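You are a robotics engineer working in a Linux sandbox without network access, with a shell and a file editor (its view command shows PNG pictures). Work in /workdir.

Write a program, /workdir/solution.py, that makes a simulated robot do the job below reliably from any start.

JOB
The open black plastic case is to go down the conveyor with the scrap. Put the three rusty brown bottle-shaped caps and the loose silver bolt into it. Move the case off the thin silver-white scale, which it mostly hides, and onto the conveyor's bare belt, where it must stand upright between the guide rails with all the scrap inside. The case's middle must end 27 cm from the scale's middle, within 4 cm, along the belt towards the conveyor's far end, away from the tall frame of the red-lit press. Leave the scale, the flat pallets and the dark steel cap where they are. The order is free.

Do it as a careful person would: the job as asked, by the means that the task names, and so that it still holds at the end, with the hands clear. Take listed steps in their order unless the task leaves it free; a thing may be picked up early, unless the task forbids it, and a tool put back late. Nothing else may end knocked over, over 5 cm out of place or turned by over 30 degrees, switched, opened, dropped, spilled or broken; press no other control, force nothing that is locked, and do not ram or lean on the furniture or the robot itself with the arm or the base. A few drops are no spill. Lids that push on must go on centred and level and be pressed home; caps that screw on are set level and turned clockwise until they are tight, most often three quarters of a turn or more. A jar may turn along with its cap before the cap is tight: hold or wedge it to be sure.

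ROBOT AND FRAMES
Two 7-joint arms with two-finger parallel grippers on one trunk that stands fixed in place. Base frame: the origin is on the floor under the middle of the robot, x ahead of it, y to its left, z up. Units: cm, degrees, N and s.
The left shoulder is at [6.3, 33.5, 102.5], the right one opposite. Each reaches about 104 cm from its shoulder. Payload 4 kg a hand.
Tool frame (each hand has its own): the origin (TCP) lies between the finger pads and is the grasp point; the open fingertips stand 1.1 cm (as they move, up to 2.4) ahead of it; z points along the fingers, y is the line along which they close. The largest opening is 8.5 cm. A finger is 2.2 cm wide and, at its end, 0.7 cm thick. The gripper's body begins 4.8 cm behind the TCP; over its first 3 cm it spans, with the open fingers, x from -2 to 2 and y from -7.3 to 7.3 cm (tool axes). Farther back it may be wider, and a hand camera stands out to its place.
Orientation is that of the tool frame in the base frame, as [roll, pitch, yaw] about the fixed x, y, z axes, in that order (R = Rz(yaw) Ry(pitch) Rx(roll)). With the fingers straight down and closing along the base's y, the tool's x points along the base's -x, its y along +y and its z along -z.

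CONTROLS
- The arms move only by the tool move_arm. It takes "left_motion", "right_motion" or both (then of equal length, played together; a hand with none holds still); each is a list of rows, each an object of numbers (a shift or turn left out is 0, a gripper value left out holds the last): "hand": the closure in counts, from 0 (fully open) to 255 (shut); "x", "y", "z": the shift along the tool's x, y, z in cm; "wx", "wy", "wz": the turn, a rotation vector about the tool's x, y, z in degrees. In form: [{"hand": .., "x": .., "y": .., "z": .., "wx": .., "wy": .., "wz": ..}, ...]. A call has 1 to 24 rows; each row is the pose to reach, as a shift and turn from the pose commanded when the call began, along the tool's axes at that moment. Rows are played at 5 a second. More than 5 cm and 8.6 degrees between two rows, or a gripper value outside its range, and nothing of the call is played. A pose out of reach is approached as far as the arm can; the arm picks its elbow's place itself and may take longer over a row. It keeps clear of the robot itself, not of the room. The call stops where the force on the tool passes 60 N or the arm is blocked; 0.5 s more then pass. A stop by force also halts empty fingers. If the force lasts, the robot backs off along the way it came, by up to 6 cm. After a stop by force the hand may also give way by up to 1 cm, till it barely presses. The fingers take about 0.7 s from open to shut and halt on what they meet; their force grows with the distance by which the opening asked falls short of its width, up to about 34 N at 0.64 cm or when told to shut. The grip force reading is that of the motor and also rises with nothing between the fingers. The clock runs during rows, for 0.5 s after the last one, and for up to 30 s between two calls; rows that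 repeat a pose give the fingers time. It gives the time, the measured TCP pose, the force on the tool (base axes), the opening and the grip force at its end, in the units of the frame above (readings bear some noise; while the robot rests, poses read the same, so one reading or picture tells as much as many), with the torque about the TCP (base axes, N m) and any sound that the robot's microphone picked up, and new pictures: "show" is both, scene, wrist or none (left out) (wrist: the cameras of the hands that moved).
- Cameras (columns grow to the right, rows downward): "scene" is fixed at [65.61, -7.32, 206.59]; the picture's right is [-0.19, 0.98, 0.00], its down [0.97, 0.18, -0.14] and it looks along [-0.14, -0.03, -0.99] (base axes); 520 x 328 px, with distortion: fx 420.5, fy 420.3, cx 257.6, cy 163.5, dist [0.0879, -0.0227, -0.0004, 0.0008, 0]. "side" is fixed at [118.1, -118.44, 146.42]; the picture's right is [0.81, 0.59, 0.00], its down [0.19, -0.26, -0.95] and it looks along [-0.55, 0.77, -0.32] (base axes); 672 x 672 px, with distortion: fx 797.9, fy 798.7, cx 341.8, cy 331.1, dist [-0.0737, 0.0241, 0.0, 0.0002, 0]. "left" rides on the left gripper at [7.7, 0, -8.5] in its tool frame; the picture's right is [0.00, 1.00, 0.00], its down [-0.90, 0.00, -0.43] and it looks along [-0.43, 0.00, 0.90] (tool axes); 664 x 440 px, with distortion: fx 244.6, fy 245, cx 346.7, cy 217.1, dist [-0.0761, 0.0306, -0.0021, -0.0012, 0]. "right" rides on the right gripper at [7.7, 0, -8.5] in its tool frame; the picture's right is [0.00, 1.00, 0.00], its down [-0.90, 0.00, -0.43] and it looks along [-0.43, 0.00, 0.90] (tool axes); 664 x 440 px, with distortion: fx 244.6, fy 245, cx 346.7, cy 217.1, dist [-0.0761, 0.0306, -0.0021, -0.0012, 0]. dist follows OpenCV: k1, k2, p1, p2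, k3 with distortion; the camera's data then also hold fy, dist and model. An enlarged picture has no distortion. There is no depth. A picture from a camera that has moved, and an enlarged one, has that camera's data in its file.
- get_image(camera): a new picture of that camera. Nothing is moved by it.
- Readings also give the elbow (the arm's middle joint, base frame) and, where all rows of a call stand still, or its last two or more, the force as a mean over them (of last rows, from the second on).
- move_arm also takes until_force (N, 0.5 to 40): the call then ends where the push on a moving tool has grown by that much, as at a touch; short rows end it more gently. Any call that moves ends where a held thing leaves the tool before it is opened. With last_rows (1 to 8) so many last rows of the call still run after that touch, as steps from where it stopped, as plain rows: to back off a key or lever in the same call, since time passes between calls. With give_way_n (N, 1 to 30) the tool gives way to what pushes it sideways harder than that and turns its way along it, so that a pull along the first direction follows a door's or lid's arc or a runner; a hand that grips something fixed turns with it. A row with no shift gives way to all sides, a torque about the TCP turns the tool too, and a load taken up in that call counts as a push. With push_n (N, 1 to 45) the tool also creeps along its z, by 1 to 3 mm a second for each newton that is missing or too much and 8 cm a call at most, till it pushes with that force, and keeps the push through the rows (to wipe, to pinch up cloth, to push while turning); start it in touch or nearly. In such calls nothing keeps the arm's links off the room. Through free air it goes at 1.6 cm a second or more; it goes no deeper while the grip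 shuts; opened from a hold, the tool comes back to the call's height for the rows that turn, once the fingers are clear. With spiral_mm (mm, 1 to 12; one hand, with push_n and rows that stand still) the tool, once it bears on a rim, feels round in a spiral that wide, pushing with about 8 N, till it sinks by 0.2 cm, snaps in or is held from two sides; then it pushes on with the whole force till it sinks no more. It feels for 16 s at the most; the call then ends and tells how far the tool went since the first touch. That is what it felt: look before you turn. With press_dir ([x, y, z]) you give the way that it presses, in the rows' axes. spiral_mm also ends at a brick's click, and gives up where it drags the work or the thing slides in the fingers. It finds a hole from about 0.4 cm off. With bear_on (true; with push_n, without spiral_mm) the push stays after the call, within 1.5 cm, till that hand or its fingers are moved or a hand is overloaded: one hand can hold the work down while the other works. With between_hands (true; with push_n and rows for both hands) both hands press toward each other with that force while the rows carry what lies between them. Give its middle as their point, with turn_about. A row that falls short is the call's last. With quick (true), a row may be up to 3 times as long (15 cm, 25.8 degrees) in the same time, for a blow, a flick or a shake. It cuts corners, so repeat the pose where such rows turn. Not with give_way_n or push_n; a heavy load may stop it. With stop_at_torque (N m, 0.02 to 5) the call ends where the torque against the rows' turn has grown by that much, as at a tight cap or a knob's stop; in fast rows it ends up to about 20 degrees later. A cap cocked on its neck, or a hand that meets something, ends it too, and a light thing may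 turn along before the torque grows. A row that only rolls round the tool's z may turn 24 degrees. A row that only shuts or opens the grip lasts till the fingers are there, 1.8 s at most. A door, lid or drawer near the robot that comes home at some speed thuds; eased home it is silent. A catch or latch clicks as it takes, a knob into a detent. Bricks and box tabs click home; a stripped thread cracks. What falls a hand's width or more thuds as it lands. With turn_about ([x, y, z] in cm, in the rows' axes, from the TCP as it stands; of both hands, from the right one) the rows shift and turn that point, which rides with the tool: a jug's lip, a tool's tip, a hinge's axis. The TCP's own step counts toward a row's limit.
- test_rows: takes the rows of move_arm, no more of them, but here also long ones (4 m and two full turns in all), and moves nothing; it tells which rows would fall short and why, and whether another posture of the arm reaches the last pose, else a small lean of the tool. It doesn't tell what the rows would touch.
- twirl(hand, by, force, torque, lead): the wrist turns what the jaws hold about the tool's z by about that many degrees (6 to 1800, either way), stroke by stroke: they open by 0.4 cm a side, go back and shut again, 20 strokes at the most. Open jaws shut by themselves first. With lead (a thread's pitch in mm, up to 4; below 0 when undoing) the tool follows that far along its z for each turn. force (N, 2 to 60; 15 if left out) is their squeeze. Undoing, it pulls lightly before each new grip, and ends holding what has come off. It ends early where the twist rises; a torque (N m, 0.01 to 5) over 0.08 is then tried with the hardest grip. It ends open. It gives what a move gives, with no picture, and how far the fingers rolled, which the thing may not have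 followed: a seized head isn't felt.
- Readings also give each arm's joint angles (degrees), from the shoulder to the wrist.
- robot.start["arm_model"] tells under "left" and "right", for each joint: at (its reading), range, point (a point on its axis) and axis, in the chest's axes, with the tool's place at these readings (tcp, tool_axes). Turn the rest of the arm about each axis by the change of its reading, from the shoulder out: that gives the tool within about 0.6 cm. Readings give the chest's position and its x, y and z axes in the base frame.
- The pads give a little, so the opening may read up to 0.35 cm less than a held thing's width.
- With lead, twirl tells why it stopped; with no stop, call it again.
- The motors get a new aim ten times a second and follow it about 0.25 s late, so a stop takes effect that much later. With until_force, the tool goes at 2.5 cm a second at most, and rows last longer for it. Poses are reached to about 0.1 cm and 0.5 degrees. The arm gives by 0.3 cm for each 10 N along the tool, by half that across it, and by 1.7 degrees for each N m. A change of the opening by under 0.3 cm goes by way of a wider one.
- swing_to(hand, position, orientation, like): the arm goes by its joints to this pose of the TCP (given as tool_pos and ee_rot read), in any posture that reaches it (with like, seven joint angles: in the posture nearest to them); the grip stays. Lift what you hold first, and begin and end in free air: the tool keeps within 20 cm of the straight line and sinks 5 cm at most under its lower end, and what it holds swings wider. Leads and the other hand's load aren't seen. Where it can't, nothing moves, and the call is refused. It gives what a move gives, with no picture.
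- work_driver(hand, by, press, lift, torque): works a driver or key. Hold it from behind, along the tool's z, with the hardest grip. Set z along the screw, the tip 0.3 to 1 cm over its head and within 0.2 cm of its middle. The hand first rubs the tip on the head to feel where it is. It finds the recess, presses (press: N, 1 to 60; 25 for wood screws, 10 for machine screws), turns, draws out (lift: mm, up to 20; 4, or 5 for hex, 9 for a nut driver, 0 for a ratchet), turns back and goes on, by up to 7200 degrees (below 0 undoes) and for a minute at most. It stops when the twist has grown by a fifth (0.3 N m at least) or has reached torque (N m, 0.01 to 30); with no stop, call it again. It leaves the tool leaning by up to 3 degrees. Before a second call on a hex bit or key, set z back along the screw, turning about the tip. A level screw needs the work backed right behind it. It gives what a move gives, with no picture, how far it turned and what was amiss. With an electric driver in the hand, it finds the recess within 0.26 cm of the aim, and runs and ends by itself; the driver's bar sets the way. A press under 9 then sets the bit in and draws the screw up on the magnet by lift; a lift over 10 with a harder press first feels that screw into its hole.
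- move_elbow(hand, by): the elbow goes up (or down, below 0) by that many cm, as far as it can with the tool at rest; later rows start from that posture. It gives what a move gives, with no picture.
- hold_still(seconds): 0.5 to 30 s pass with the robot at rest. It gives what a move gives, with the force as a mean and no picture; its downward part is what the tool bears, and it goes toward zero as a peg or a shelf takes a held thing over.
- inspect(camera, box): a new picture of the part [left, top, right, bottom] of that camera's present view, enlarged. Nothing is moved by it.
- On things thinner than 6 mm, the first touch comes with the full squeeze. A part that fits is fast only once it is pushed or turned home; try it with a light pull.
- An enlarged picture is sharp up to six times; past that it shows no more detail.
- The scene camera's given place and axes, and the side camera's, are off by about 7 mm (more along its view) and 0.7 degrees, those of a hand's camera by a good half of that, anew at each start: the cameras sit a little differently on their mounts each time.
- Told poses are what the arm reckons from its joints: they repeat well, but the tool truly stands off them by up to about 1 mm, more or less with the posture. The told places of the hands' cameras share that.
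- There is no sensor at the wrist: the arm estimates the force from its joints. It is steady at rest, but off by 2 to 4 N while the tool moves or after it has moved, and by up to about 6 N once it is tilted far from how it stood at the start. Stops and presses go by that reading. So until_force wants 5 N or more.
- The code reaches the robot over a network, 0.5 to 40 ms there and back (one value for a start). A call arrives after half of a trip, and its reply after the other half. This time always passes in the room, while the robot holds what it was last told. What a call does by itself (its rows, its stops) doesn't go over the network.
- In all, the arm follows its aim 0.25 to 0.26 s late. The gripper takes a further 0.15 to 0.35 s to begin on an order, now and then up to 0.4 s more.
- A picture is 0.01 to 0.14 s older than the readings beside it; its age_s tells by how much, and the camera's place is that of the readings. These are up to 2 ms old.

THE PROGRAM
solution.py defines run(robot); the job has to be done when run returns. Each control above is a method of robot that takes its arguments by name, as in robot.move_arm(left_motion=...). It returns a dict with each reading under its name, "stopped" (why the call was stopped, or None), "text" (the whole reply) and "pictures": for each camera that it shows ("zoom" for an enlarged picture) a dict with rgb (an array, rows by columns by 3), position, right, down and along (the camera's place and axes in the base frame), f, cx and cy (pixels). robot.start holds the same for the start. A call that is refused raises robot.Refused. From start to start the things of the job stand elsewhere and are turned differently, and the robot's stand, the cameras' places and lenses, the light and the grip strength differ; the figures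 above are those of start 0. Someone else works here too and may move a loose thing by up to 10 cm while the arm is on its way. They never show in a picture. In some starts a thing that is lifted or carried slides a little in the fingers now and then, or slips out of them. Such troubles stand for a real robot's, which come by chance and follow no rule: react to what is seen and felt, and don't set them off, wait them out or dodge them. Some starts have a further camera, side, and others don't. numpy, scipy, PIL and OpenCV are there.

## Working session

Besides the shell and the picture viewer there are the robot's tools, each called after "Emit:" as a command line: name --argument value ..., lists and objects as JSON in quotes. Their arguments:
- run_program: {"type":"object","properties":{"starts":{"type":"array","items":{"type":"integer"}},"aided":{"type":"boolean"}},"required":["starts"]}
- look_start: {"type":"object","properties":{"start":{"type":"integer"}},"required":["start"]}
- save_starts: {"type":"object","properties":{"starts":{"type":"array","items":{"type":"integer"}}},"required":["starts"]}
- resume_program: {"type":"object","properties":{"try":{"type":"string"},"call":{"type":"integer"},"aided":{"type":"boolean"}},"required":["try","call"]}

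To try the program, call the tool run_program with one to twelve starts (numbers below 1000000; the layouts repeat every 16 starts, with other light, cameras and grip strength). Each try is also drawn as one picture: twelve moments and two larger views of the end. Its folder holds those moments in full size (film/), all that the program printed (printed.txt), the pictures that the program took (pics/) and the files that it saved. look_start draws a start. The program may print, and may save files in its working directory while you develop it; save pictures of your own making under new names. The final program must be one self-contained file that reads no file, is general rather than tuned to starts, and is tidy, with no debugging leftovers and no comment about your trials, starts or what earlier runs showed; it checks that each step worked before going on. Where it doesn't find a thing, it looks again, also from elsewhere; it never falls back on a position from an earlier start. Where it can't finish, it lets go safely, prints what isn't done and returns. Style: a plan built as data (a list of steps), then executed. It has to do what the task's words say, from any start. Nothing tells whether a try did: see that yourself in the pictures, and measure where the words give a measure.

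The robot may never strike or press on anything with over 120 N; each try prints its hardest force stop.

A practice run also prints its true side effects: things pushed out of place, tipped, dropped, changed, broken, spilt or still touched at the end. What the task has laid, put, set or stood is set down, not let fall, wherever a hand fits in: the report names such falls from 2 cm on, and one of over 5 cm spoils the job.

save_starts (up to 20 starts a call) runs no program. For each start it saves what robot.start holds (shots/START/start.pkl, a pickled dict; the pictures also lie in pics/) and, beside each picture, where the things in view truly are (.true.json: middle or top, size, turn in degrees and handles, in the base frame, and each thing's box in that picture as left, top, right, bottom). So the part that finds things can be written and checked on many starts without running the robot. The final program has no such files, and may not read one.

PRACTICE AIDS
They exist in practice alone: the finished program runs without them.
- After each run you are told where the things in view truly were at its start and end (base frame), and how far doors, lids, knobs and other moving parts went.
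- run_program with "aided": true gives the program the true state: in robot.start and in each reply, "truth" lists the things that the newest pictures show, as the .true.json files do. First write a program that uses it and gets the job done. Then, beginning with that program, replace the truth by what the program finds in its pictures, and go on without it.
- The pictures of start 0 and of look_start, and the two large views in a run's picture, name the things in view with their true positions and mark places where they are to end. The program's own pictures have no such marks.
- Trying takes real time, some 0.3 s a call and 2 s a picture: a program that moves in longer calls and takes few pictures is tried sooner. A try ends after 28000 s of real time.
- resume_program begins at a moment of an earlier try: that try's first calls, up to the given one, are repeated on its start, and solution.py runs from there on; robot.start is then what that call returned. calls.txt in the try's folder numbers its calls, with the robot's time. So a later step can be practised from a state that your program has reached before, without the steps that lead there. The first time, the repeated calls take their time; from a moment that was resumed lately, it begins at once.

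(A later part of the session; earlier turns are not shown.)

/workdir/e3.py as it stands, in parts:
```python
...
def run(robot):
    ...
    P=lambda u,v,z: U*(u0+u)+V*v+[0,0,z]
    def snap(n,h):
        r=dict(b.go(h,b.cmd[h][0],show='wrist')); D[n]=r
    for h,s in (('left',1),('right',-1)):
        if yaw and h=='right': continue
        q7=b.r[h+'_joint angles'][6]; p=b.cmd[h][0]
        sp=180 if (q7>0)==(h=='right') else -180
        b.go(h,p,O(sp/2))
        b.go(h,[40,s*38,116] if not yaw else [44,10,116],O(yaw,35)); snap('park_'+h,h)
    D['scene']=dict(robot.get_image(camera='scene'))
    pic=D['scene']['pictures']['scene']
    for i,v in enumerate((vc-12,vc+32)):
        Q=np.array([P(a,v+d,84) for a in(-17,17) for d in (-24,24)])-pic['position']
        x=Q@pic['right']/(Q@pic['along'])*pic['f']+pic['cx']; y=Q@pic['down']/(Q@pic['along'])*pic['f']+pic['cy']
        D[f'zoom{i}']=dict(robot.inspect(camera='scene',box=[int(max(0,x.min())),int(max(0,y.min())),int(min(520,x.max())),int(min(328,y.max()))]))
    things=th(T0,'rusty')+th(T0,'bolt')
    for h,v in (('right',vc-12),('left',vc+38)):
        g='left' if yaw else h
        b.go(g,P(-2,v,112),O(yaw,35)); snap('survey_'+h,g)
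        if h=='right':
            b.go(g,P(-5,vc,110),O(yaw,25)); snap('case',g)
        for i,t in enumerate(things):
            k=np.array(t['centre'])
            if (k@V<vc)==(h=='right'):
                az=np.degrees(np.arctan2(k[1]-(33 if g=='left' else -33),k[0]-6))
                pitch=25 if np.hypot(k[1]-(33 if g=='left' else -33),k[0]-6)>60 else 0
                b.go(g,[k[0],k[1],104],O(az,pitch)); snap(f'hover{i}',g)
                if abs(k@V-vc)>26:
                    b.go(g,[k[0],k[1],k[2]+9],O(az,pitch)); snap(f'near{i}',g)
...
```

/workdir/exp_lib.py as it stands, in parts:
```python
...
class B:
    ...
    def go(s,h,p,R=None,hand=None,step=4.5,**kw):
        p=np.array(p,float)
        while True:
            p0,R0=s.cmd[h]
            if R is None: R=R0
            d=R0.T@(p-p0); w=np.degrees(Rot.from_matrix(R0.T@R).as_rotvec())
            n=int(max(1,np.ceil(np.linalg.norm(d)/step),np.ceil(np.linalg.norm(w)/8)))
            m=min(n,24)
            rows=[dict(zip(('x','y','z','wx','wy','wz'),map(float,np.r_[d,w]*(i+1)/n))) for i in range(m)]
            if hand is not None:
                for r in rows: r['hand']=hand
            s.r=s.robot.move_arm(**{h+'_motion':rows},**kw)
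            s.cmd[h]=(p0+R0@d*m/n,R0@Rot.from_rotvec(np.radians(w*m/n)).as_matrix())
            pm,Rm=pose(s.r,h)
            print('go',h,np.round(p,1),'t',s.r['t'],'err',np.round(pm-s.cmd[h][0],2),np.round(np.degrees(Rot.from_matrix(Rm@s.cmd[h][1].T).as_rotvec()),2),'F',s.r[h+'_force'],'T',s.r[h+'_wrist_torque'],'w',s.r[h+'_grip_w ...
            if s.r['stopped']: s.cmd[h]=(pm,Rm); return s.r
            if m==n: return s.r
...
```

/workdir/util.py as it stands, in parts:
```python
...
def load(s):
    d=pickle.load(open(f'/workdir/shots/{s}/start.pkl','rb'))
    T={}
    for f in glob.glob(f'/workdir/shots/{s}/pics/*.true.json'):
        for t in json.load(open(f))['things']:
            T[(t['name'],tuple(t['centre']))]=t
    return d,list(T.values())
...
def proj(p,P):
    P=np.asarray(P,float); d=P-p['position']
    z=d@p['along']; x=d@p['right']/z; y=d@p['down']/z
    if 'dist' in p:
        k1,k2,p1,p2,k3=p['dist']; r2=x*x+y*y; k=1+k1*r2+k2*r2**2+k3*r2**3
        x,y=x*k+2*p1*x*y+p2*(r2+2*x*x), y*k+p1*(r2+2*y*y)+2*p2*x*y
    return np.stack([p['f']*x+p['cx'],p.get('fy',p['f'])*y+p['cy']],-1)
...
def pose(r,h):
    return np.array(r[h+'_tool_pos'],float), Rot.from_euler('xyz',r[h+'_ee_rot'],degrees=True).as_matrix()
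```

Emit:
run_program --starts '[3,8]' --aided true

```text
start 3: the program ran to its end; ended at 45 s after 31 calls; force stops 0; side effects: none; picture: runs/006_start3/film.png
truly, at the start (base frame, cm): rusty cap middle [58.6, -35.8, 87.4], turned -162.0 degrees; left reject bin middle [65.5, -16.4, 92.1], turned 0.0 degrees; rusty cap middle [72.5, 46.5, 89.4], turned -105.0 degrees; rusty cap middle [74.3, 13.2, 87.4], turned 42.0 degrees; bolt middle [53.6, -2.1, 84.4], turned -92.0 degrees; side conveyor middle [56.9, 3.7, 45.2], turned 0.0 degrees; parts scale middle [65.5, -13.5, 84.4], turned 180.0 degrees
truly, at the end (base frame, cm): rusty cap middle [58.6, -35.8, 87.4], turned -162.0 degrees; left reject bin middle [65.5, -16.4, 92.1], turned 0.0 degrees; rusty cap middle [72.5, 46.5, 89.4], turned -105.0 degrees; rusty cap middle [74.3, 13.2, 87.4], turned 42.0 degrees; bolt middle [53.6, -2.1, 84.4], turned -92.0 degrees; side conveyor middle [56.9, 3.7, 45.2], turned 0.0 degrees; conveyor pallet middle [64.4, 45.4, 86.2], turned 1.0 degrees; stock steel cap middle [58.5, 64.5, 89.4], turned 0.0 degrees; conveyor pallet middle [66.3, -47.7, 86.2], turned 1.0 degrees
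truly, parts that move: parts scale tare button slides from 0 (shut) to 2 (open) mm: 1.9 at the start, 1.9 to 1.9 on the way, 1.9 at the end
.7] None
go left [ 63.5  22.5 112. ] t 27.4 err [ 0.03 -0.05  0.02] [ 0.08  0.2  -0.04] F [-0.7, 0.2, 1.4] T [-0.01, -0.25, 0.09] w 8.51 0.0 q [11.1, 14.4, -4.8, 86.3, 13.9, 46.3, -22.0] None
go left [ 72.5  46.5 104. ] t 29.1 err [0.   0.06 0.03] [-0.27 -0.05 -0.2 ] F [0.6, 0.1, 1.1] T [-0.08, -0.31, 0.11] w 8.51 0.1 q [-13.0, 34.5, -2.3, 64.8, 1.2, 55.7, -0.4] None
go left [ 72.5  46.5 104. ] t 29.8 err [-0.04  0.02  0.04] [-0.07 -0.12 -0.12] F [0.4, 0.7, 1.0] T [-0.15, -0.3, 0.14] w 8.51 0.1 q [-12.8, 34.4, -2.2, 65.1, 1.4, 55.4, -0.6] None
go left [72.5 46.5 98.4] t 30.8 err [0.02 0.02 0.04] [-0.05 -0.21 -0.12] F [0.4, 0.0, 2.1] T [-0.23, -0.19, 0.13] w 8.51 0.0 q [-12.8, 36.4, -2.0, 72.1, 1.5, 46.4, -0.7] None
go left [72.5 46.5 98.4] t 31.5 err [0.01 0.02 0.04] [-0.07 -0.12 -0.12] F [0.7, -0.6, 1.2] T [-0.11, -0.19, 0.2] w 8.51 0.0 q [-12.8, 36.4, -2.0, 72.1, 1.5, 46.5, -0.7] None
go left [ 72.5  46.5 104. ] t 32.4 err [ 0.05  0.04 -0.01] [-0.07 -0.12 -0.12] F [1.7, 0.0, -0.1] T [-0.2, 0.08, 0.25] w 8.51 0.0 q [-12.7, 34.5, -2.0, 65.0, 1.3, 55.5, -0.5] None
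go left [ 74.3  13.2 104. ] t 34.5 err [ 0.03 -0.02 -0.01] [ 0.09 -0.03  0.11] F [0.7, 1.1, 0.7] T [-0.2, 0.0, -0.1] w 8.51 0.0 q [12.7, 39.8, -7.6, 55.6, 6.5, 59.8, -3.5] None
go left [ 74.3  13.2 104. ] t 35.2 err [ 0.01 -0.02  0.04] [-0.11 -0.07  0.02] F [0.8, 0.4, 0.9] T [-0.11, -0.04, -0.08] w 8.51 0.1 q [12.5, 39.7, -7.8, 55.9, 6.3, 59.6, -3.3] None
go left [74.3 13.2 96.4] t 36.3 err [-0.01  0.03  0.04] [-0.11 -0.07  0.12] F [1.1, 0.0, 0.3] T [0.13, 0.31, 0.11] w 8.51 0.0 q [12.4, 42.0, -7.2, 65.6, 6.8, 47.6, -4.2] None
go left [74.3 13.2 96.4] t 37.0 err [0.   0.01 0.06] [-0.11 -0.07  0.02] F [-0.1, 0.2, 0.2] T [0.11, 0.13, 0.09] w 8.51 0.0 q [12.4, 42.0, -7.2, 65.6, 6.8, 47.6, -4.2] None
go left [ 74.3  13.2 104. ] t 38.0 err [-0.01  0.01  0.04] [-0.11 -0.07  0.02] F [0.7, -0.2, 0.6] T [0.07, -0.12, 0.24] w 8.51 0.0 q [12.6, 39.7, -7.6, 55.9, 6.1, 59.6, -3.2] None
go left [ 53.6  -2.1 104. ] t 40.5 err [ 0.04 -0.    0.  ] [ 0.06  0.08 -0.1 ] F [0.8, 0.1, 0.7] T [0.02, -0.05, 0.11] w 8.51 0.0 q [31.8, 42.0, -11.7, 46.8, 7.8, 91.9, -3.8] None
go left [ 53.6  -2.1 104. ] t 41.3 err [0.04 0.01 0.  ] [ 0.06  0.08 -0.1 ] F [0.9, -0.2, 0.9] T [0.05, -0.03, 0.11] w 8.51 0.2 q [31.8, 42.0, -11.6, 46.8, 7.8, 91.9, -3.8] None
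go left [ 40.  38. 116.] t 44.6 err [ 0.07 -0.02  0.02] [-0.   0.1  0. ] F [0.7, -0.3, 1.1] T [-0.03, -0.05, 0.28] w 8.51 0.1 q [4.8, -21.1, 12.7, 111.4, -0.4, 54.6, 8.5] None

start 8: the program ran to its end; ended at 41 s after 28 calls; force stops 0; side effects: none; picture: runs/006_start8/film.png
truly, at the start (base frame, cm): rusty cap middle [82.7, 25.5, 87.4], turned 8.0 degrees; left reject bin middle [61.2, 31.4, 92.1], turned 45.0 degrees; rusty cap middle [19.7, 76.6, 89.4], turned -56.0 degrees; rusty cap middle [44.5, 62.6, 87.4], turned 47.0 degrees; bolt middle [53.5, 52.4, 84.4], turned -154.0 degrees; side conveyor middle [41.1, 39.3, 45.2], turned 45.0 degrees; parts scale middle [59.2, 33.5, 84.4], turned -135.0 degrees
truly, at the end (base frame, cm): rusty cap middle [82.7, 25.5, 87.4], turned 8.0 degrees; left reject bin middle [61.2, 31.4, 92.1], turned 45.0 degrees; rusty cap middle [19.7, 76.6, 89.4], turned -56.0 degrees; rusty cap middle [44.5, 62.6, 87.4], turned 47.0 degrees; bolt middle [53.5, 52.4, 84.4], turned -154.0 degrees; side conveyor middle [41.1, 39.3, 45.2], turned 45.0 degrees; parts scale tare button middle [49.2, 35.6, 85.2], slid to 0.19 (shut 0.0, open 0.2); parts scale middle [59.2, 33.5, 84.4], turned -135.0 degrees
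truly, parts that move: parts scale tare button slides from 0 (shut) to 2 (open) mm: 1.9 at the start, 1.9 to 1.9 on the way, 1.9 at the end
.4, -1.4] T [-0.16, 0.03, -0.08] w 8.51 0.1 q [22.3, -27.6, 35.4, 118.3, 39.5, 57.8, -44.4] None
go left [ 19.7  76.6 104. ] t 26.9 err [ 0.02 -0.   -0.04] [-0.32 -0.01  0.04] F [0.0, -0.2, -1.7] T [0.0, -0.13, 0.07] w 8.51 0.1 q [63.1, -39.3, 101.3, 83.0, 38.1, 88.5, -32.4] None
go left [ 19.7  76.6 104. ] t 27.6 err [-0.02 -0.    0.  ] [-0.07  0.13  0.04] F [-0.5, -0.1, -1.5] T [0.01, -0.14, 0.04] w 8.51 0.2 q [63.0, -39.1, 101.3, 83.2, 38.3, 88.4, -32.5] None
go left [19.7 76.6 98.4] t 28.6 err [ 0.03 -0.04  0.  ] [-0.07  0.13 -0.06] F [0.0, 0.4, -0.4] T [-0.17, -0.03, 0.03] w 8.51 0.2 q [63.1, -42.2, 103.6, 90.3, 41.4, 80.8, -35.7] None
go left [19.7 76.6 98.4] t 29.3 err [-0.02 -0.02  0.02] [-0.1   0.03  0.04] F [-0.3, 0.7, -0.9] T [-0.2, -0.08, 0.0] w 8.51 0.2 q [63.0, -42.2, 103.6, 90.4, 41.4, 80.7, -35.7] None
go left [ 19.7  76.6 104. ] t 30.2 err [-0.01  0.04  0.06] [-0.   -0.    0.04] F [-0.4, 1.1, -2.1] T [-0.22, -0.28, 0.08] w 8.51 0.1 q [62.9, -39.1, 101.2, 83.1, 38.3, 88.3, -32.6] None
go left [ 44.5  62.6 104. ] t 32.2 err [ 0.03 -0.07 -0.01] [-0.02 -0.14  0.05] F [-1.0, 0.4, -2.1] T [-0.03, -0.36, 0.03] w 8.51 0.1 q [102.0, -42.8, 101.8, 77.4, 41.7, 91.3, -32.5] None
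go left [ 44.5  62.6 104. ] t 32.9 err [-0.08  0.   -0.04] [-0.   -0.    0.05] F [-1.2, 0.2, -2.2] T [-0.01, -0.39, 0.0] w 8.51 0.0 q [101.9, -42.9, 101.8, 77.5, 41.7, 91.3, -32.4] None
go left [44.5 62.6 96.4] t 33.9 err [-0.02 -0.03  0.  ] [-0.06  0.08  0.05] F [-0.6, 1.3, 0.9] T [-0.26, -0.24, 0.09] w 8.51 0.0 q [101.5, -47.2, 104.7, 86.8, 45.8, 81.6, -36.6] None
go left [44.5 62.6 96.4] t 34.5 err [-0.05 -0.01  0.03] [-0.   -0.    0.05] F [-0.7, 1.0, 0.1] T [-0.12, -0.28, 0.1] w 8.51 0.1 q [101.3, -47.1, 104.6, 86.9, 45.8, 81.5, -36.6] None
go left [ 44.5  62.6 104. ] t 35.5 err [-0.09  0.01  0.03] [-0.02 -0.14  0.05] F [-1.3, 1.2, -1.2] T [-0.17, -0.46, -0.07] w 8.51 0.0 q [101.7, -42.8, 101.6, 77.5, 41.8, 91.3, -32.4] None
go left [ 53.5  52.4 104. ] t 36.8 err [-0.04  0.05 -0.04] [-0.11  0.28  0.28] F [-1.1, 1.0, 0.4] T [-0.25, -0.41, 0.06] w 8.51 0.1 q [121.5, -46.1, 103.1, 70.8, 44.5, 94.5, -31.3] None
go left [ 53.5  52.4 104. ] t 37.5 err [-0.07  0.05 -0.02] [-0.26  0.11  0.28] F [-1.3, 1.0, 0.0] T [-0.31, -0.43, 0.04] w 8.51 0.0 q [121.3, -46.0, 103.0, 71.0, 44.4, 94.3, -31.3] None
go left [ 44.  10. 116.] t 40.9 err [ 0.89  3.97 -1.11] [-1.85  2.52 -2.02] F [-0.2, -0.5, -1.4] T [-0.07, -0.02, 0.08] w 8.51 0.1 q [175.4, -31.1, 94.2, 83.2, 59.5, 109.5, -115.3] None
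```

```bash
cd /workdir; cat >> util.py <<'E'
def sheet(ims,n,name='v/a.png',labels=None):
    H=max(i.shape[0] for i in ims); W=max(i.shape[1] for i in ims); o=[]
    for j,im in enumerate(ims):
        c=np.zeros((H,W,3),np.uint8)
        if im.ndim==2: im=np.dstack([im]*3)
        c[:im.shape[0],:im.shape[1]]=im
        if labels: cv2.putText(c,str(labels[j]),(5,16),0,.55,(0,255,255),2)
        o.append(c)
    while len(o)%n: o.append(np.zeros((H,W,3),np.uint8))
    cv2.imwrite(name,np.vstack([np.hstack(o[i:i+n]) for i in range(0,len(o),n)]))
E
python3 -c "
from util import *
D=pickle.load(open('runs/006_start3/data.pkl','rb')); print(list(D))
ks=['park_left','zoom0','survey_right','survey_left','case','hover0','near1','hover2','hover3']
sheet([list(D[k]['pictures'].values())[0]['rgb'][:,:,::-1] for k in ks],3,labels=ks)
"
```

```text
['start', 'park_left', 'park_right', 'scene', 'zoom0', 'zoom1', 'survey_right', 'case', 'hover0', 'survey_left', 'hover1', 'near1', 'hover2', 'near2', 'hover3']
```

View /workdir/v/a.png

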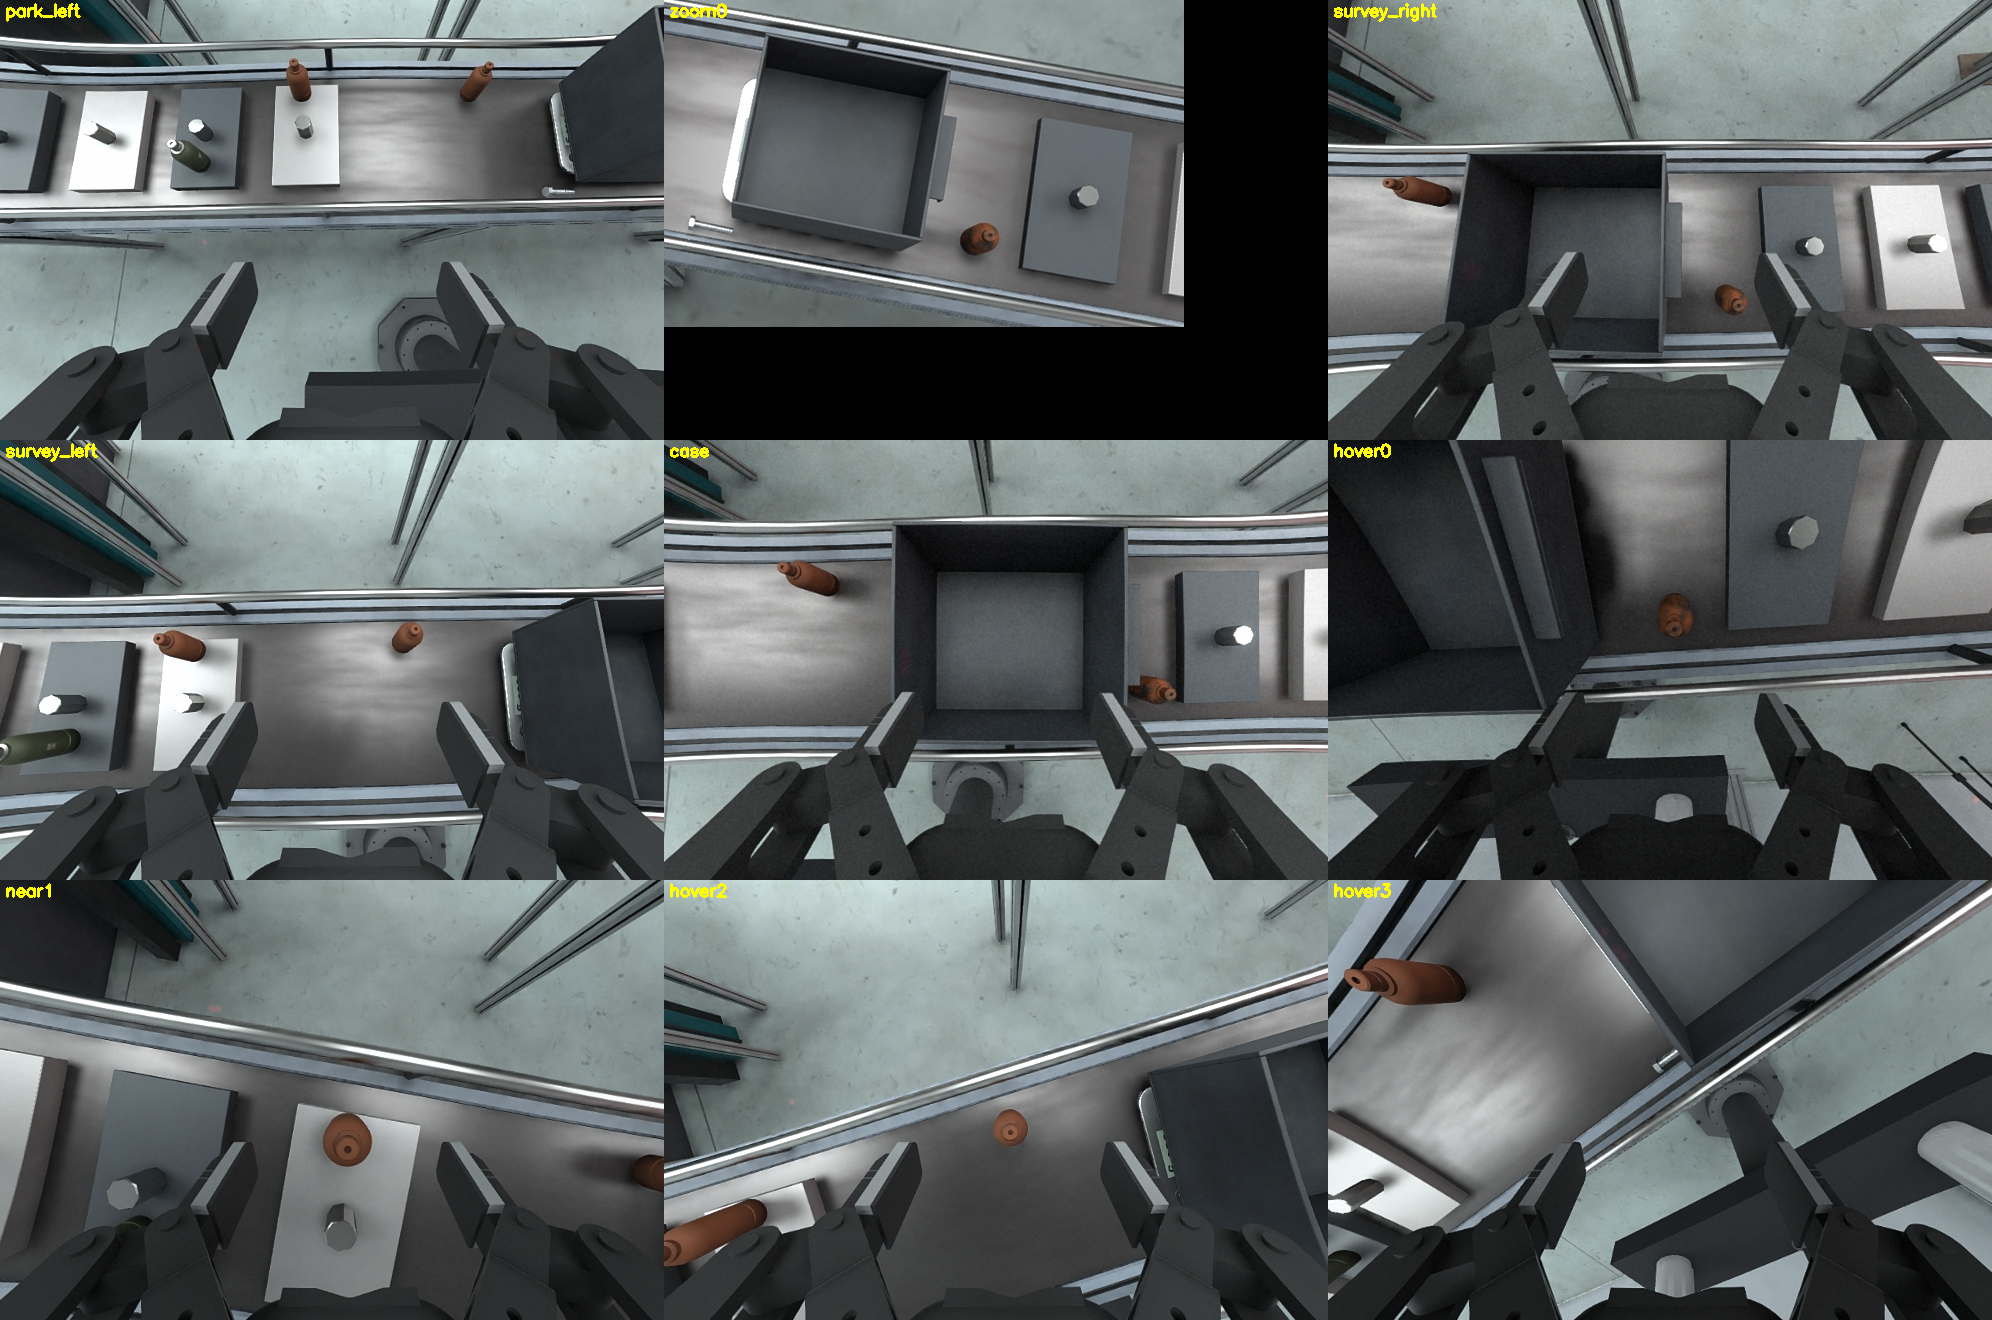

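```bash
cd /workdir; sed -i "s/^            print('go',h/            if VERB: print('go',h/; 1a VERB=False" exp_lib.py; sed -i 's/\[44,10,116\]/[50,5,116]/g; s/\[40,s\*38,116\]/[48,vc+(40 if s>0 else -8),114]/; s/P(-2,v,112),O(yaw,35)/P(-4,v,112),O(yaw,40)/; s/P(-5,vc,110),O(yaw,25)/P(-8,vc,112),O(yaw,35)/' e3.py; cat exp_lib.py e3.py > solution.py
```

```text
(no output)
```

Emit:
run_program --starts '[16,17,20,21,22,23,9,26,27,29,14,15]' --aided true

```text
start 16: the program ran to its end; ended at 42 s after 34 calls; force stops 0; side effects: none; picture: runs/007_start16/film.png
truly, at the start (base frame, cm): rusty cap middle [59.9, -37.0, 87.4], turned -58.0 degrees; left reject bin middle [68.3, -19.9, 92.1], turned 0.0 degrees; rusty cap middle [62.8, 40.3, 89.4], turned 75.0 degrees; rusty cap middle [68.8, 24.5, 87.4], turned -128.0 degrees; bolt middle [59.4, 31.9, 84.4], turned 164.0 degrees; side conveyor middle [56.9, 3.7, 45.2], turned 0.0 degrees
truly, at the end (base frame, cm): rusty cap middle [59.9, -37.0, 87.4], turned -58.0 degrees; left reject bin middle [68.3, -19.9, 92.1], turned 0.0 degrees; rusty cap middle [62.8, 40.3, 89.4], turned 75.0 degrees; rusty cap middle [68.8, 24.5, 87.4], turned -128.0 degrees; bolt middle [59.4, 31.9, 84.4], turned 164.0 degrees; side conveyor middle [56.9, 3.7, 45.2], turned 0.0 degrees; stock steel cap middle [61.3, 61.0, 89.4], turned 0.0 degrees; conveyor pallet middle [67.2, 41.9, 86.2], turned 1.0 degrees; conveyor pallet middle [69.1, -51.2, 86.2], turned 1.0 degrees
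truly, parts that move: parts scale tare button slides from 0 (shut) to 2 (open) mm: 1.9 at the start, 1.9 to 1.9 on the way, 1.9 at the end

start 17: the program ran to its end; ended at 41 s after 31 calls; force stops 0; side effects: none; picture: runs/007_start17/film.png
truly, at the start (base frame, cm): rusty cap middle [62.9, -36.6, 87.4], turned -61.0 degrees; left reject bin middle [65.5, -20.3, 92.1], turned 0.0 degrees; rusty cap middle [60.6, 45.5, 89.4], turned 156.0 degrees; rusty cap middle [64.1, 26.1, 87.4], turned -177.0 degrees; bolt middle [60.0, 5.8, 84.4], turned -164.0 degrees; side conveyor middle [56.9, -1.3, 45.2], turned 0.0 degrees; parts scale middle [65.5, -17.4, 84.4], turned 180.0 degrees
truly, at the end (base frame, cm): rusty cap middle [62.9, -36.6, 87.4], turned -61.0 degrees; left reject bin middle [65.5, -20.3, 92.1], turned 0.0 degrees; rusty cap middle [60.6, 45.5, 89.4], turned 156.0 degrees; rusty cap middle [64.1, 26.1, 87.4], turned -177.0 degrees; bolt middle [60.0, 5.8, 84.4], turned -164.0 degrees; side conveyor middle [56.9, -1.3, 45.2], turned 0.0 degrees; stock steel cap middle [58.5, 60.7, 89.4], turned 0.0 degrees; conveyor pallet middle [64.4, 41.6, 86.2], turned 1.0 degrees; conveyor pallet middle [66.3, -51.6, 86.2], turned 1.0 degrees
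truly, parts that move: parts scale tare button slides from 0 (shut) to 2 (open) mm: 1.9 at the start, 1.9 to 1.9 on the way, 1.9 at the end

start 20: the program ran to its end; ended at 42 s after 31 calls; force stops 0; side effects: none; picture: runs/007_start20/film.png
truly, at the start (base frame, cm): rusty cap middle [72.7, -40.9, 87.4], turned 42.0 degrees; left reject bin middle [65.5, -22.6, 92.1], turned 0.0 degrees; rusty cap middle [66.0, 35.0, 89.4], turned 10.0 degrees; rusty cap middle [68.6, -3.4, 87.4], turned 81.0 degrees; bolt middle [67.1, 9.9, 84.4], turned 128.0 degrees; side conveyor middle [56.9, -1.3, 45.2], turned 0.0 degrees
truly, at the end (base frame, cm): rusty cap middle [72.7, -40.9, 87.4], turned 42.0 degrees; left reject bin middle [65.5, -22.6, 92.1], turned 0.0 degrees; rusty cap middle [66.0, 35.0, 89.4], turned 10.0 degrees; rusty cap middle [68.6, -3.4, 87.4], turned 81.0 degrees; bolt middle [67.1, 9.9, 84.4], turned 128.0 degrees; side conveyor middle [56.9, -1.3, 45.2], turned 0.0 degrees; stock steel cap middle [58.5, 58.3, 89.4], turned 0.0 degrees; conveyor pallet middle [64.4, 39.2, 86.2], turned 1.0 degrees; conveyor pallet middle [66.3, -53.9, 86.2], turned 1.0 degrees; conveyor pallet middle [64.0, 57.8, 86.2], turned 1.0 degrees; parts scale middle [65.5, -19.7, 84.4], turned 180.0 degrees
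truly, parts that move: parts scale tare button slides from 0 (shut) to 2 (open) mm: 1.9 at the start, 1.9 to 1.9 on the way, 1.9 at the end

start 21: the program ran to its end; ended at 41 s after 31 calls; force stops 0; side effects: none; picture: runs/007_start21/film.png
truly, at the start (base frame, cm): rusty cap middle [57.9, -50.5, 87.4], turned -131.0 degrees; left reject bin middle [65.5, -33.3, 92.1], turned 0.0 degrees; rusty cap middle [57.4, 26.8, 89.4], turned -78.0 degrees; rusty cap middle [69.4, 2.9, 87.4], turned -96.0 degrees; bolt middle [56.0, -6.5, 84.4], turned 147.0 degrees; side conveyor middle [56.9, -6.3, 45.2], turned 0.0 degrees; parts scale middle [65.5, -30.4, 84.4], turned 180.0 degrees
truly, at the end (base frame, cm): rusty cap middle [57.9, -50.5, 87.4], turned -131.0 degrees; left reject bin middle [65.5, -33.3, 92.1], turned 0.0 degrees; rusty cap middle [57.4, 26.8, 89.4], turned -78.0 degrees; rusty cap middle [69.4, 2.9, 87.4], turned -96.0 degrees; bolt middle [56.0, -6.5, 84.4], turned 147.0 degrees; side conveyor middle [56.9, -6.3, 45.2], turned 0.0 degrees; stock steel cap middle [58.5, 47.7, 89.4], turned 0.0 degrees; parts scale tare button middle [60.0, -21.8, 85.2], slid to 0.19 (shut 0.0, open 0.2); conveyor pallet middle [64.0, 47.2, 86.2], turned 1.0 degrees; conveyor pallet middle [64.4, 28.5, 86.2], turned 1.0 degrees; parts scale middle [65.5, -30.4, 84.4], turned 180.0 degrees
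truly, parts that move: parts scale tare button slides from 0 (shut) to 2 (open) mm: 1.9 at the start, 1.9 to 1.9 on the way, 1.9 at the end

start 22: the program ran to its end; ended at 44 s after 34 calls; force stops 0; side effects: none; picture: runs/007_start22/film.png
truly, at the start (base frame, cm): rusty cap middle [76.0, -42.3, 87.4], turned 29.0 degrees; left reject bin middle [70.5, -23.3, 92.1], turned 0.0 degrees; rusty cap middle [70.0, 34.2, 89.4], turned 176.0 degrees; rusty cap middle [77.7, 22.4, 87.4], turned -102.0 degrees; bolt middle [62.0, 7.1, 84.4], turned 77.0 degrees; side conveyor middle [61.9, -1.3, 45.2], turned 0.0 degrees
truly, at the end (base frame, cm): rusty cap middle [76.0, -42.3, 87.4], turned 29.0 degrees; left reject bin middle [70.5, -23.3, 92.1], turned 0.0 degrees; rusty cap middle [70.0, 34.2, 89.4], turned 176.0 degrees; rusty cap middle [77.7, 22.4, 87.4], turned -102.0 degrees; bolt middle [62.0, 7.1, 84.4], turned 77.0 degrees; side conveyor middle [61.9, -1.3, 45.2], turned 0.0 degrees; conveyor pallet middle [69.4, 38.6, 86.2], turned 1.0 degrees
truly, parts that move: parts scale tare button slides from 0 (shut) to 2 (open) mm: 1.9 at the start, 1.9 to 1.9 on the way, 1.9 at the end

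start 23: the program ran to its end; ended at 45 s after 31 calls; force stops 0; side effects: none; picture: runs/007_start23/film.png
truly, at the start (base frame, cm): rusty cap middle [58.6, -50.4, 87.4], turned -75.0 degrees; left reject bin middle [65.5, -31.0, 92.1], turned 0.0 degrees; rusty cap middle [72.4, 30.8, 89.4], turned -46.0 degrees; rusty cap middle [72.9, -11.1, 87.4], turned 56.0 degrees; bolt middle [59.5, 16.8, 84.4], turned -68.0 degrees; side conveyor middle [56.9, -11.3, 45.2], turned 0.0 degrees; parts scale middle [65.5, -28.1, 84.4], turned 180.0 degrees
truly, at the end (base frame, cm): rusty cap middle [58.6, -50.4, 87.4], turned -75.0 degrees; left reject bin middle [65.5, -31.0, 92.1], turned 0.0 degrees; rusty cap middle [72.4, 30.8, 89.4], turned -46.0 degrees; rusty cap middle [72.9, -11.1, 87.4], turned 56.0 degrees; bolt middle [59.5, 16.8, 84.4], turned -68.0 degrees; side conveyor middle [56.9, -11.3, 45.2], turned 0.0 degrees; stock steel cap middle [58.5, 49.9, 89.4], turned 0.0 degrees; conveyor pallet middle [64.4, 30.8, 86.2], turned 1.0 degrees; conveyor pallet middle [64.0, 49.4, 86.2], turned 1.0 degrees; parts scale tare button middle [60.0, -19.5, 85.2], slid to 0.19 (shut 0.0, open 0.2); parts scale middle [65.5, -28.1, 84.4], turned 180.0 degrees
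truly, parts that move: parts scale tare button slides from 0 (shut) to 2 (open) mm: 1.9 at the start, 1.9 to 1.9 on the way, 1.9 at the end

start 9: the program ran to its end; ended at 43 s after 31 calls; force stops 0; side effects: none; picture: runs/007_start9/film.png
truly, at the start (base frame, cm): rusty cap middle [73.5, -47.0, 87.4], turned 170.0 degrees; left reject bin middle [65.5, -27.2, 92.1], turned 0.0 degrees; rusty cap middle [67.0, 36.7, 89.4], turned -83.0 degrees; rusty cap middle [69.9, 7.2, 87.4], turned 113.0 degrees; bolt middle [58.0, -2.7, 84.4], turned 47.0 degrees; side conveyor middle [56.9, -6.3, 45.2], turned 0.0 degrees
truly, at the end (base frame, cm): rusty cap middle [73.5, -47.0, 87.4], turned 170.0 degrees; left reject bin middle [65.5, -27.2, 92.1], turned 0.0 degrees; rusty cap middle [67.0, 36.7, 89.4], turned -83.0 degrees; rusty cap middle [69.9, 7.2, 87.4], turned 113.0 degrees; bolt middle [58.0, -2.7, 84.4], turned 47.0 degrees; side conveyor middle [56.9, -6.3, 45.2], turned 0.0 degrees; stock steel cap middle [58.5, 53.8, 89.4], turned 0.0 degrees; conveyor pallet middle [64.4, 34.6, 86.2], turned 1.0 degrees; conveyor pallet middle [64.0, 53.3, 86.2], turned 1.0 degrees; parts scale middle [65.5, -24.3, 84.4], turned 180.0 degrees; parts scale tare button middle [60.0, -15.7, 85.2], slid to 0.19 (shut 0.0, open 0.2)
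truly, parts that move: parts scale tare button slides from 0 (shut) to 2 (open) mm: 1.9 at the start, 1.9 to 1.9 on the way, 1.9 at the end

start 26: the program ran to its end; ended at 42 s after 31 calls; force stops 0; side effects: none; picture: runs/007_start26/film.png
truly, at the start (base frame, cm): rusty cap middle [62.5, -42.9, 87.4], turned 57.0 degrees; left reject bin middle [65.5, -26.5, 92.1], turned 0.0 degrees; rusty cap middle [71.7, 38.5, 89.4], turned -14.0 degrees; rusty cap middle [66.0, -5.1, 87.4], turned 112.0 degrees; bolt middle [56.9, 8.5, 84.4], turned -109.0 degrees; side conveyor middle [56.9, -6.3, 45.2], turned 0.0 degrees; parts scale middle [65.5, -23.6, 84.4], turned 180.0 degrees
truly, at the end (base frame, cm): rusty cap middle [62.5, -42.9, 87.4], turned 57.0 degrees; left reject bin middle [65.5, -26.5, 92.1], turned 0.0 degrees; rusty cap middle [71.7, 38.5, 89.4], turned -14.0 degrees; rusty cap middle [66.0, -5.1, 87.4], turned 112.0 degrees; bolt middle [56.9, 8.5, 84.4], turned -109.0 degrees; side conveyor middle [56.9, -6.3, 45.2], turned 0.0 degrees; stock steel cap middle [58.5, 54.4, 89.4], turned 0.0 degrees; conveyor pallet middle [64.4, 35.3, 86.2], turned 1.0 degrees; conveyor pallet middle [64.0, 53.9, 86.2], turned 1.0 degrees; parts scale middle [65.5, -23.6, 84.4], turned 180.0 degrees
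truly, parts that move: parts scale tare button slides from 0 (shut) to 2 (open) mm: 1.9 at the start, 1.9 to 1.9 on the way, 1.9 at the end

start 27: the program ran to its end; ended at 43 s after 34 calls; force stops 0; side effects: none; picture: runs/007_start27/film.png
truly, at the start (base frame, cm): rusty cap middle [59.7, -45.9, 87.4], turned -90.0 degrees; left reject bin middle [67.8, -24.9, 92.1], turned 0.0 degrees; rusty cap middle [59.5, 34.8, 89.4], turned 53.0 degrees; rusty cap middle [55.6, 14.3, 87.4], turned -19.0 degrees; bolt middle [74.1, 10.1, 84.4], turned 88.0 degrees; side conveyor middle [56.9, -1.3, 45.2], turned 0.0 degrees
truly, at the end (base frame, cm): rusty cap middle [59.7, -45.9, 87.4], turned -90.0 degrees; left reject bin middle [67.8, -24.9, 92.1], turned 0.0 degrees; rusty cap middle [59.5, 34.8, 89.4], turned 53.0 degrees; rusty cap middle [55.6, 14.3, 87.4], turned -19.0 degrees; bolt middle [74.1, 10.1, 84.4], turned 88.0 degrees; side conveyor middle [56.9, -1.3, 45.2], turned 0.0 degrees; stock steel cap middle [60.7, 56.0, 89.4], turned 0.0 degrees; conveyor pallet middle [66.6, 36.9, 86.2], turned 1.0 degrees; conveyor pallet middle [66.2, 55.5, 86.2], turned 1.0 degrees; parts scale middle [67.8, -22.0, 84.4], turned 180.0 degrees
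truly, parts that move: parts scale tare button slides from 0 (shut) to 2 (open) mm: 1.9 at the start, 1.9 to 1.9 on the way, 1.9 at the end

start 29: the program ran to its end; ended at 49 s after 34 calls; force stops 0; side effects: none; picture: runs/007_start29/film.png
truly, at the start (base frame, cm): rusty cap middle [60.5, -50.4, 87.4], turned 167.0 degrees; left reject bin middle [65.5, -31.9, 92.1], turned 0.0 degrees; rusty cap middle [68.9, 33.6, 89.4], turned -61.0 degrees; rusty cap middle [57.9, -3.9, 87.4], turned 95.0 degrees; bolt middle [73.4, -3.0, 84.4], turned 100.0 degrees; side conveyor middle [56.9, -11.3, 45.2], turned 0.0 degrees
truly, at the end (base frame, cm): rusty cap middle [60.5, -50.4, 87.4], turned 167.0 degrees; left reject bin middle [65.5, -31.9, 92.1], turned 0.0 degrees; rusty cap middle [68.9, 33.6, 89.4], turned -61.0 degrees; rusty cap middle [57.9, -3.9, 87.4], turned 95.0 degrees; bolt middle [73.4, -3.0, 84.4], turned 100.0 degrees; side conveyor middle [56.9, -11.3, 45.2], turned 0.0 degrees; stock steel cap middle [58.5, 49.1, 89.4], turned 0.0 degrees; conveyor pallet middle [64.4, 29.9, 86.2], turned 1.0 degrees; parts scale tare button middle [60.0, -20.4, 85.2], slid to 0.19 (shut 0.0, open 0.2); conveyor pallet middle [64.0, 48.6, 86.2], turned 1.0 degrees; parts scale middle [65.5, -29.0, 84.4], turned 180.0 degrees
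truly, parts that move: parts scale tare button slides from 0 (shut) to 2 (open) mm: 1.9 at the start, 1.9 to 1.9 on the way, 1.9 at the end

start 14: the program ran to its end; ended at 44 s after 31 calls; force stops 0; side effects: none; picture: runs/007_start14/film.png
truly, at the start (base frame, cm): rusty cap middle [69.4, -45.4, 87.4], turned -91.0 degrees; left reject bin middle [65.5, -29.4, 92.1], turned 0.0 degrees; rusty cap middle [71.8, 32.4, 89.4], turned 64.0 degrees; rusty cap middle [57.6, -2.3, 87.4], turned -162.0 degrees; bolt middle [61.2, -7.3, 84.4], turned 10.0 degrees; side conveyor middle [56.9, -1.3, 45.2], turned 0.0 degrees; parts scale middle [65.5, -26.5, 84.4], turned 180.0 degrees
truly, at the end (base frame, cm): rusty cap middle [69.4, -45.4, 87.4], turned -91.0 degrees; left reject bin middle [65.5, -29.4, 92.1], turned 0.0 degrees; rusty cap middle [71.8, 32.4, 89.4], turned 64.0 degrees; rusty cap middle [57.6, -2.3, 87.4], turned -162.0 degrees; bolt middle [61.2, -7.3, 84.4], turned 10.0 degrees; side conveyor middle [56.9, -1.3, 45.2], turned 0.0 degrees; stock steel cap middle [58.5, 51.6, 89.4], turned 0.0 degrees; conveyor pallet middle [64.4, 32.4, 86.2], turned 1.0 degrees; conveyor pallet middle [64.0, 51.1, 86.2], turned 1.0 degrees; parts scale tare button middle [60.0, -17.9, 85.2], slid to 0.19 (shut 0.0, open 0.2); parts scale middle [65.5, -26.5, 84.4], turned 180.0 degrees
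truly, parts that move: parts scale tare button slides from 0 (shut) to 2 (open) mm: 1.9 at the start, 1.9 to 1.9 on the way, 1.9 at the end

start 15: the program ran to its end; ended at 42 s after 34 calls; force stops 0; side effects: none; picture: runs/007_start15/film.png
truly, at the start (base frame, cm): rusty cap middle [57.3, -48.7, 87.4], turned 72.0 degrees; left reject bin middle [65.5, -28.7, 92.1], turned 0.0 degrees; rusty cap middle [59.8, 36.2, 89.4], turned 59.0 degrees; rusty cap middle [57.1, 1.7, 87.4], turned 83.0 degrees; bolt middle [60.3, 19.1, 84.4], turned 57.0 degrees; side conveyor middle [56.9, -1.3, 45.2], turned 0.0 degrees; parts scale middle [65.5, -25.8, 84.4], turned 180.0 degrees
truly, at the end (base frame, cm): rusty cap middle [57.3, -48.7, 87.4], turned 72.0 degrees; left reject bin middle [65.5, -28.7, 92.1], turned 0.0 degrees; rusty cap middle [59.8, 36.2, 89.4], turned 59.0 degrees; rusty cap middle [57.1, 1.7, 87.4], turned 83.0 degrees; bolt middle [60.3, 19.1, 84.4], turned 57.0 degrees; side conveyor middle [56.9, -1.3, 45.2], turned 0.0 degrees; stock steel cap middle [58.5, 52.2, 89.4], turned 0.0 degrees; conveyor pallet middle [64.4, 33.1, 86.2], turned 1.0 degrees; conveyor pallet middle [64.0, 51.7, 86.2], turned 1.0 degrees; parts scale middle [65.5, -25.8, 84.4], turned 180.0 degrees
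truly, parts that move: parts scale tare button slides from 0 (shut) to 2 (open) mm: 1.9 at the start, 1.9 to 1.9 on the way, 1.9 at the end
```

```bash
cd /workdir; cat > ba.py <<'E'
from util import *
from scipy.optimize import least_squares
def norm_pts(p,uv):
    K=np.array([[p['f'],0,p['cx']],[0,p.get('fy',p['f']),p['cy']],[0,0,1]])
    q=cv2.undistortPointsIter(np.asarray(uv,float).reshape(-1,1,2),K,np.array(p.get('dist',np.zeros(5)),float),None,None,(3,40,1e-9))[:,0]
    return np.c_[q,np.ones(len(q))]
def axes(p):
    A=np.array([p['right'],p['down'],p['along']]).T
    u,s,vt=np.linalg.svd(A); return u@vt
def fixed(p,x):
    A=axes(p); q=dict(p); q['position']=p['position']+A@x[:3]; B=A@Rot.from_rotvec(np.radians(x[3:6])).as_matrix()
    q['right'],q['down'],q['along']=B.T; return q
def calib(D,h):
    pics=[r['pictures'][h] for k,r in D.items() if h in r['pictures']]
    if len(pics)<3: return None
    sift=cv2.SIFT_create(1500,contrastThreshold=0.01,enable_precise_upscale=True); F=[]
    m=np.full((440,664),255,np.uint8); m[245:,:275]=0; m[245:,415:]=0; m[365:]=0
    for p in pics:
        k,d=sift.detectAndCompute(cv2.cvtColor(p['rgb'],cv2.COLOR_RGB2GRAY),m); F.append((norm_pts(p,[a.pt for a in k]),d))
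    M=[]
    for i in range(len(pics)):
        for j in range(i):
            if np.linalg.norm(pics[i]['position']-pics[j]['position'])<3: continue
            mm=[(a.queryIdx,a.trainIdx) for a,b in cv2.BFMatcher().knnMatch(F[i][1],F[j][1],k=2) if a.distance<.7*b.distance]
            if len(mm)>5: mm=np.array(mm); M.append([i,j,F[i][0][mm[:,0]],F[j][0][mm[:,1]]])
    def res(x,split=False):
        Q=[fixed(p,x) for p in pics]; o=[]
        for i,j,a,b in M:
            a=a@axes(Q[i]).T; b=b@axes(Q[j]).T; t=Q[i]['position']-Q[j]['position']; t/=np.linalg.norm(t)
            na=np.cross(t,a); nb=np.cross(t,b)
            o.append(245*(na*b).sum(1)/np.sqrt((na**2).sum(1)+(nb**2).sum(1)))
        return o if split else np.concatenate(o+[x*.3])
    x=np.zeros(6)
    for th,sc in((10,1.5),(2,.4),(1,.25)):
        for m_,r in zip(M,res(x,True)): m_[2]=m_[2][abs(r)<th]; m_[3]=m_[3][abs(r)<th]
        s=least_squares(res,x,loss='cauchy',f_scale=sc); x=s.x
    sd=np.sqrt(np.diag(np.linalg.inv(s.jac.T@s.jac)))*.25
    return x,sd,len(s.fun),np.median(abs(s.fun))
if __name__=='__main__':
    C={}
    for f in sorted(glob.glob('runs/00[67]*/data.pkl')):
        D=pickle.load(open(f,'rb'))
        for h in('left','right'):
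            c=calib(D,h)
            if c: C[f,h]=c[0]; print(f[5:-9],h,np.round(c[0],2),np.round(c[1],2),c[2],round(c[3],2))
    pickle.dump(C,open('ba.pkl','wb'))
E
time python3 ba.py
```

```text
006_start3 left [-0.03  0.29  0.55  0.51  0.28 -0.05] [0.04 0.2  0.18 0.07 0.03 0.05] 293 0.14
006_start3 right [ 0.88 -0.74 -1.27  0.24  0.91 -1.88] [0.1  0.09 0.06 0.04 0.05 0.16] 24 0.24
006_start8 left [ 0.17 -0.05 -0.49 -0.38 -0.23 -0.2 ] [0.05 0.04 0.06 0.03 0.03 0.04] 215 0.16
007_start14 left [-0.56 -0.72 -2.14  0.54 -0.09 -0.27] [0.09 0.19 0.13 0.09 0.05 0.07] 275 0.16
007_start14 right [-0.11 -0.06 -0.12  0.13  0.7  -0.2 ] [0.08 0.18 0.44 0.21 0.07 0.14] 74 0.24
007_start15 left [-0.21  0.21  0.09 -0.04  0.15  0.51] [0.07 0.13 0.05 0.08 0.08 0.06] 112 0.27
007_start15 right [ 2.22 -1.14 -1.86  1.22  0.45  0.3 ] [0.09 0.06 0.05 0.05 0.03 0.1 ] 77 0.19
007_start16 left [ 0.22 -0.25 -1.24  0.13 -0.07  0.14] [0.03 0.05 0.07 0.05 0.03 0.08] 173 0.27
007_start16 right [-0.84  0.78  0.59  0.11  0.38 -0.44] [0.15 0.24 0.08 0.18 0.1  0.13] 72 0.26
007_start17 left [-1.21 -1.18  0.19 -1.07  0.99 -0.17] [0.05 0.05 0.06 0.09 0.04 0.07] 72 0.2
007_start17 right [ 0.04  0.16  0.9  -0.54  0.26 -0.12] [0.52 0.25 0.42 0.23 0.21 0.16] 64 0.27
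007_start20 left [ 0.37  0.14  0.04 -0.31 -0.28  0.  ] [0.03 0.07 0.11 0.06 0.03 0.06] 229 0.11
007_start20 right [ 0.57 -0.03  0.97  0.21  0.03 -0.03] [0.33 0.27 0.43 0.11 0.11 0.11] 89 0.17
007_start21 left [-0.29 -0.23  0.17 -0.52  0.75  0.27] [0.05 0.1  0.09 0.1  0.04 0.06] 128 0.17
007_start21 right [-1.    1.06  0.77 -0.52  0.05  0.18] [0.08 0.07 0.14 0.1  0.09 0.11] 51 0.18
007_start22 left [ 0.76 -1.85  0.37 -0.48 -0.4   0.12] [0.1  0.08 0.21 0.12 0.06 0.08] 140 0.27
007_start22 right [-4.31 -0.96 -0.19  0.67  0.62 -0.28] [0.34 0.35 0.53 0.14 0.15 0.17] 46 0.24
007_start23 left [-0.15  0.4   0.85  0.13  0.52  0.27] [0.03 0.06 0.06 0.07 0.04 0.04] 159 0.15
007_start23 right [-1.8   0.07 -2.35  1.54 -0.07  0.32] [1.8  0.77 0.85 0.4  0.4  0.22] 63 0.27
007_start26 left [-0.13  0.35 -0.26 -0.03 -0.09 -0.23] [0.11 0.08 0.07 0.07 0.03 0.08] 162 0.12
007_start26 right [-0.14  1.35  0.77 -0.61 -0.9  -0.45] [0.04 0.08 0.07 0.06 0.03 0.09] 99 0.12
007_start27 left [-0.48  0.5   0.54  0.13  0.56 -0.85] [0.04 0.05 0.06 0.04 0.03 0.08] 130 0.18
007_start27 right [-0.53  0.56  1.37 -0.19  0.42 -0.36] [0.08 0.2  0.15 0.08 0.04 0.07] 86 0.13
007_start29 left [ 0.43  0.17 -0.6   0.41 -0.03 -0.12] [0.03 0.06 0.17 0.04 0.02 0.03] 367 0.14
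007_start29 right [-0.11 -0.17  0.78 -0.02  0.61  0.6 ] [0.18 0.22 0.17 0.1  0.09 0.07] 106 0.13
007_start9 left [ 0.62 -0.26 -0.41 -0.27  0.59  0.38] [0.07 0.1  0.19 0.06 0.02 0.05] 253 0.12
007_start9 right [ 0.18  0.05 -0.64 -0.19  0.15 -0.18] [0.57 0.44 0.56 0.17 0.14 0.11] 133 0.12
real	0m20.662s
user	0m24.438s
sys	0m1.383s
```

```bash
cd /workdir; python3 -c "
from ba import *
o=[]
for f,k,h in [('006_start3','park_left','left'),('007_start20','park_left','left'),('007_start17','park_right','right')]:
    D=pickle.load(open(f'runs/{f}/data.pkl','rb')); r=D[k]; p=r['pictures'][h]; P,R=pose(r,h)
    print(np.round(R.T@(p['position']-P),3),np.round(R.T@p['along'],4),r[h+'_grip_width'])
    im=cv2.resize(p['rgb'][230:440,110:590,::-1],None,fx=3,fy=3,interpolation=cv2.INTER_CUBIC); im=(255*(im/255.)**.7).astype(np.uint8)
    for s in(-1,1):
      for x in(-1.1,1.1):
        for y in(4.255,4.255+.7):
          for z in(-2.65,1.1):
            u=(proj(p,P+R@[x,s*y,z])-[110,230])*3+1; cv2.circle(im,tuple(np.round(u).astype(int)),2,(0,0,255),-1)
    o.append(im[:480])
sheet(o,1)
"
```

```text
[ 7.728e+00  3.000e-03 -8.351e+00] [-4.318e-01  3.000e-04  9.020e-01] 8.51
[ 7.65 -0.03 -8.45] [-4.296e-01  7.000e-04  9.030e-01] 8.53
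[ 7.691 -0.035 -8.456] [-0.4286  0.0021  0.9034] 8.51
```

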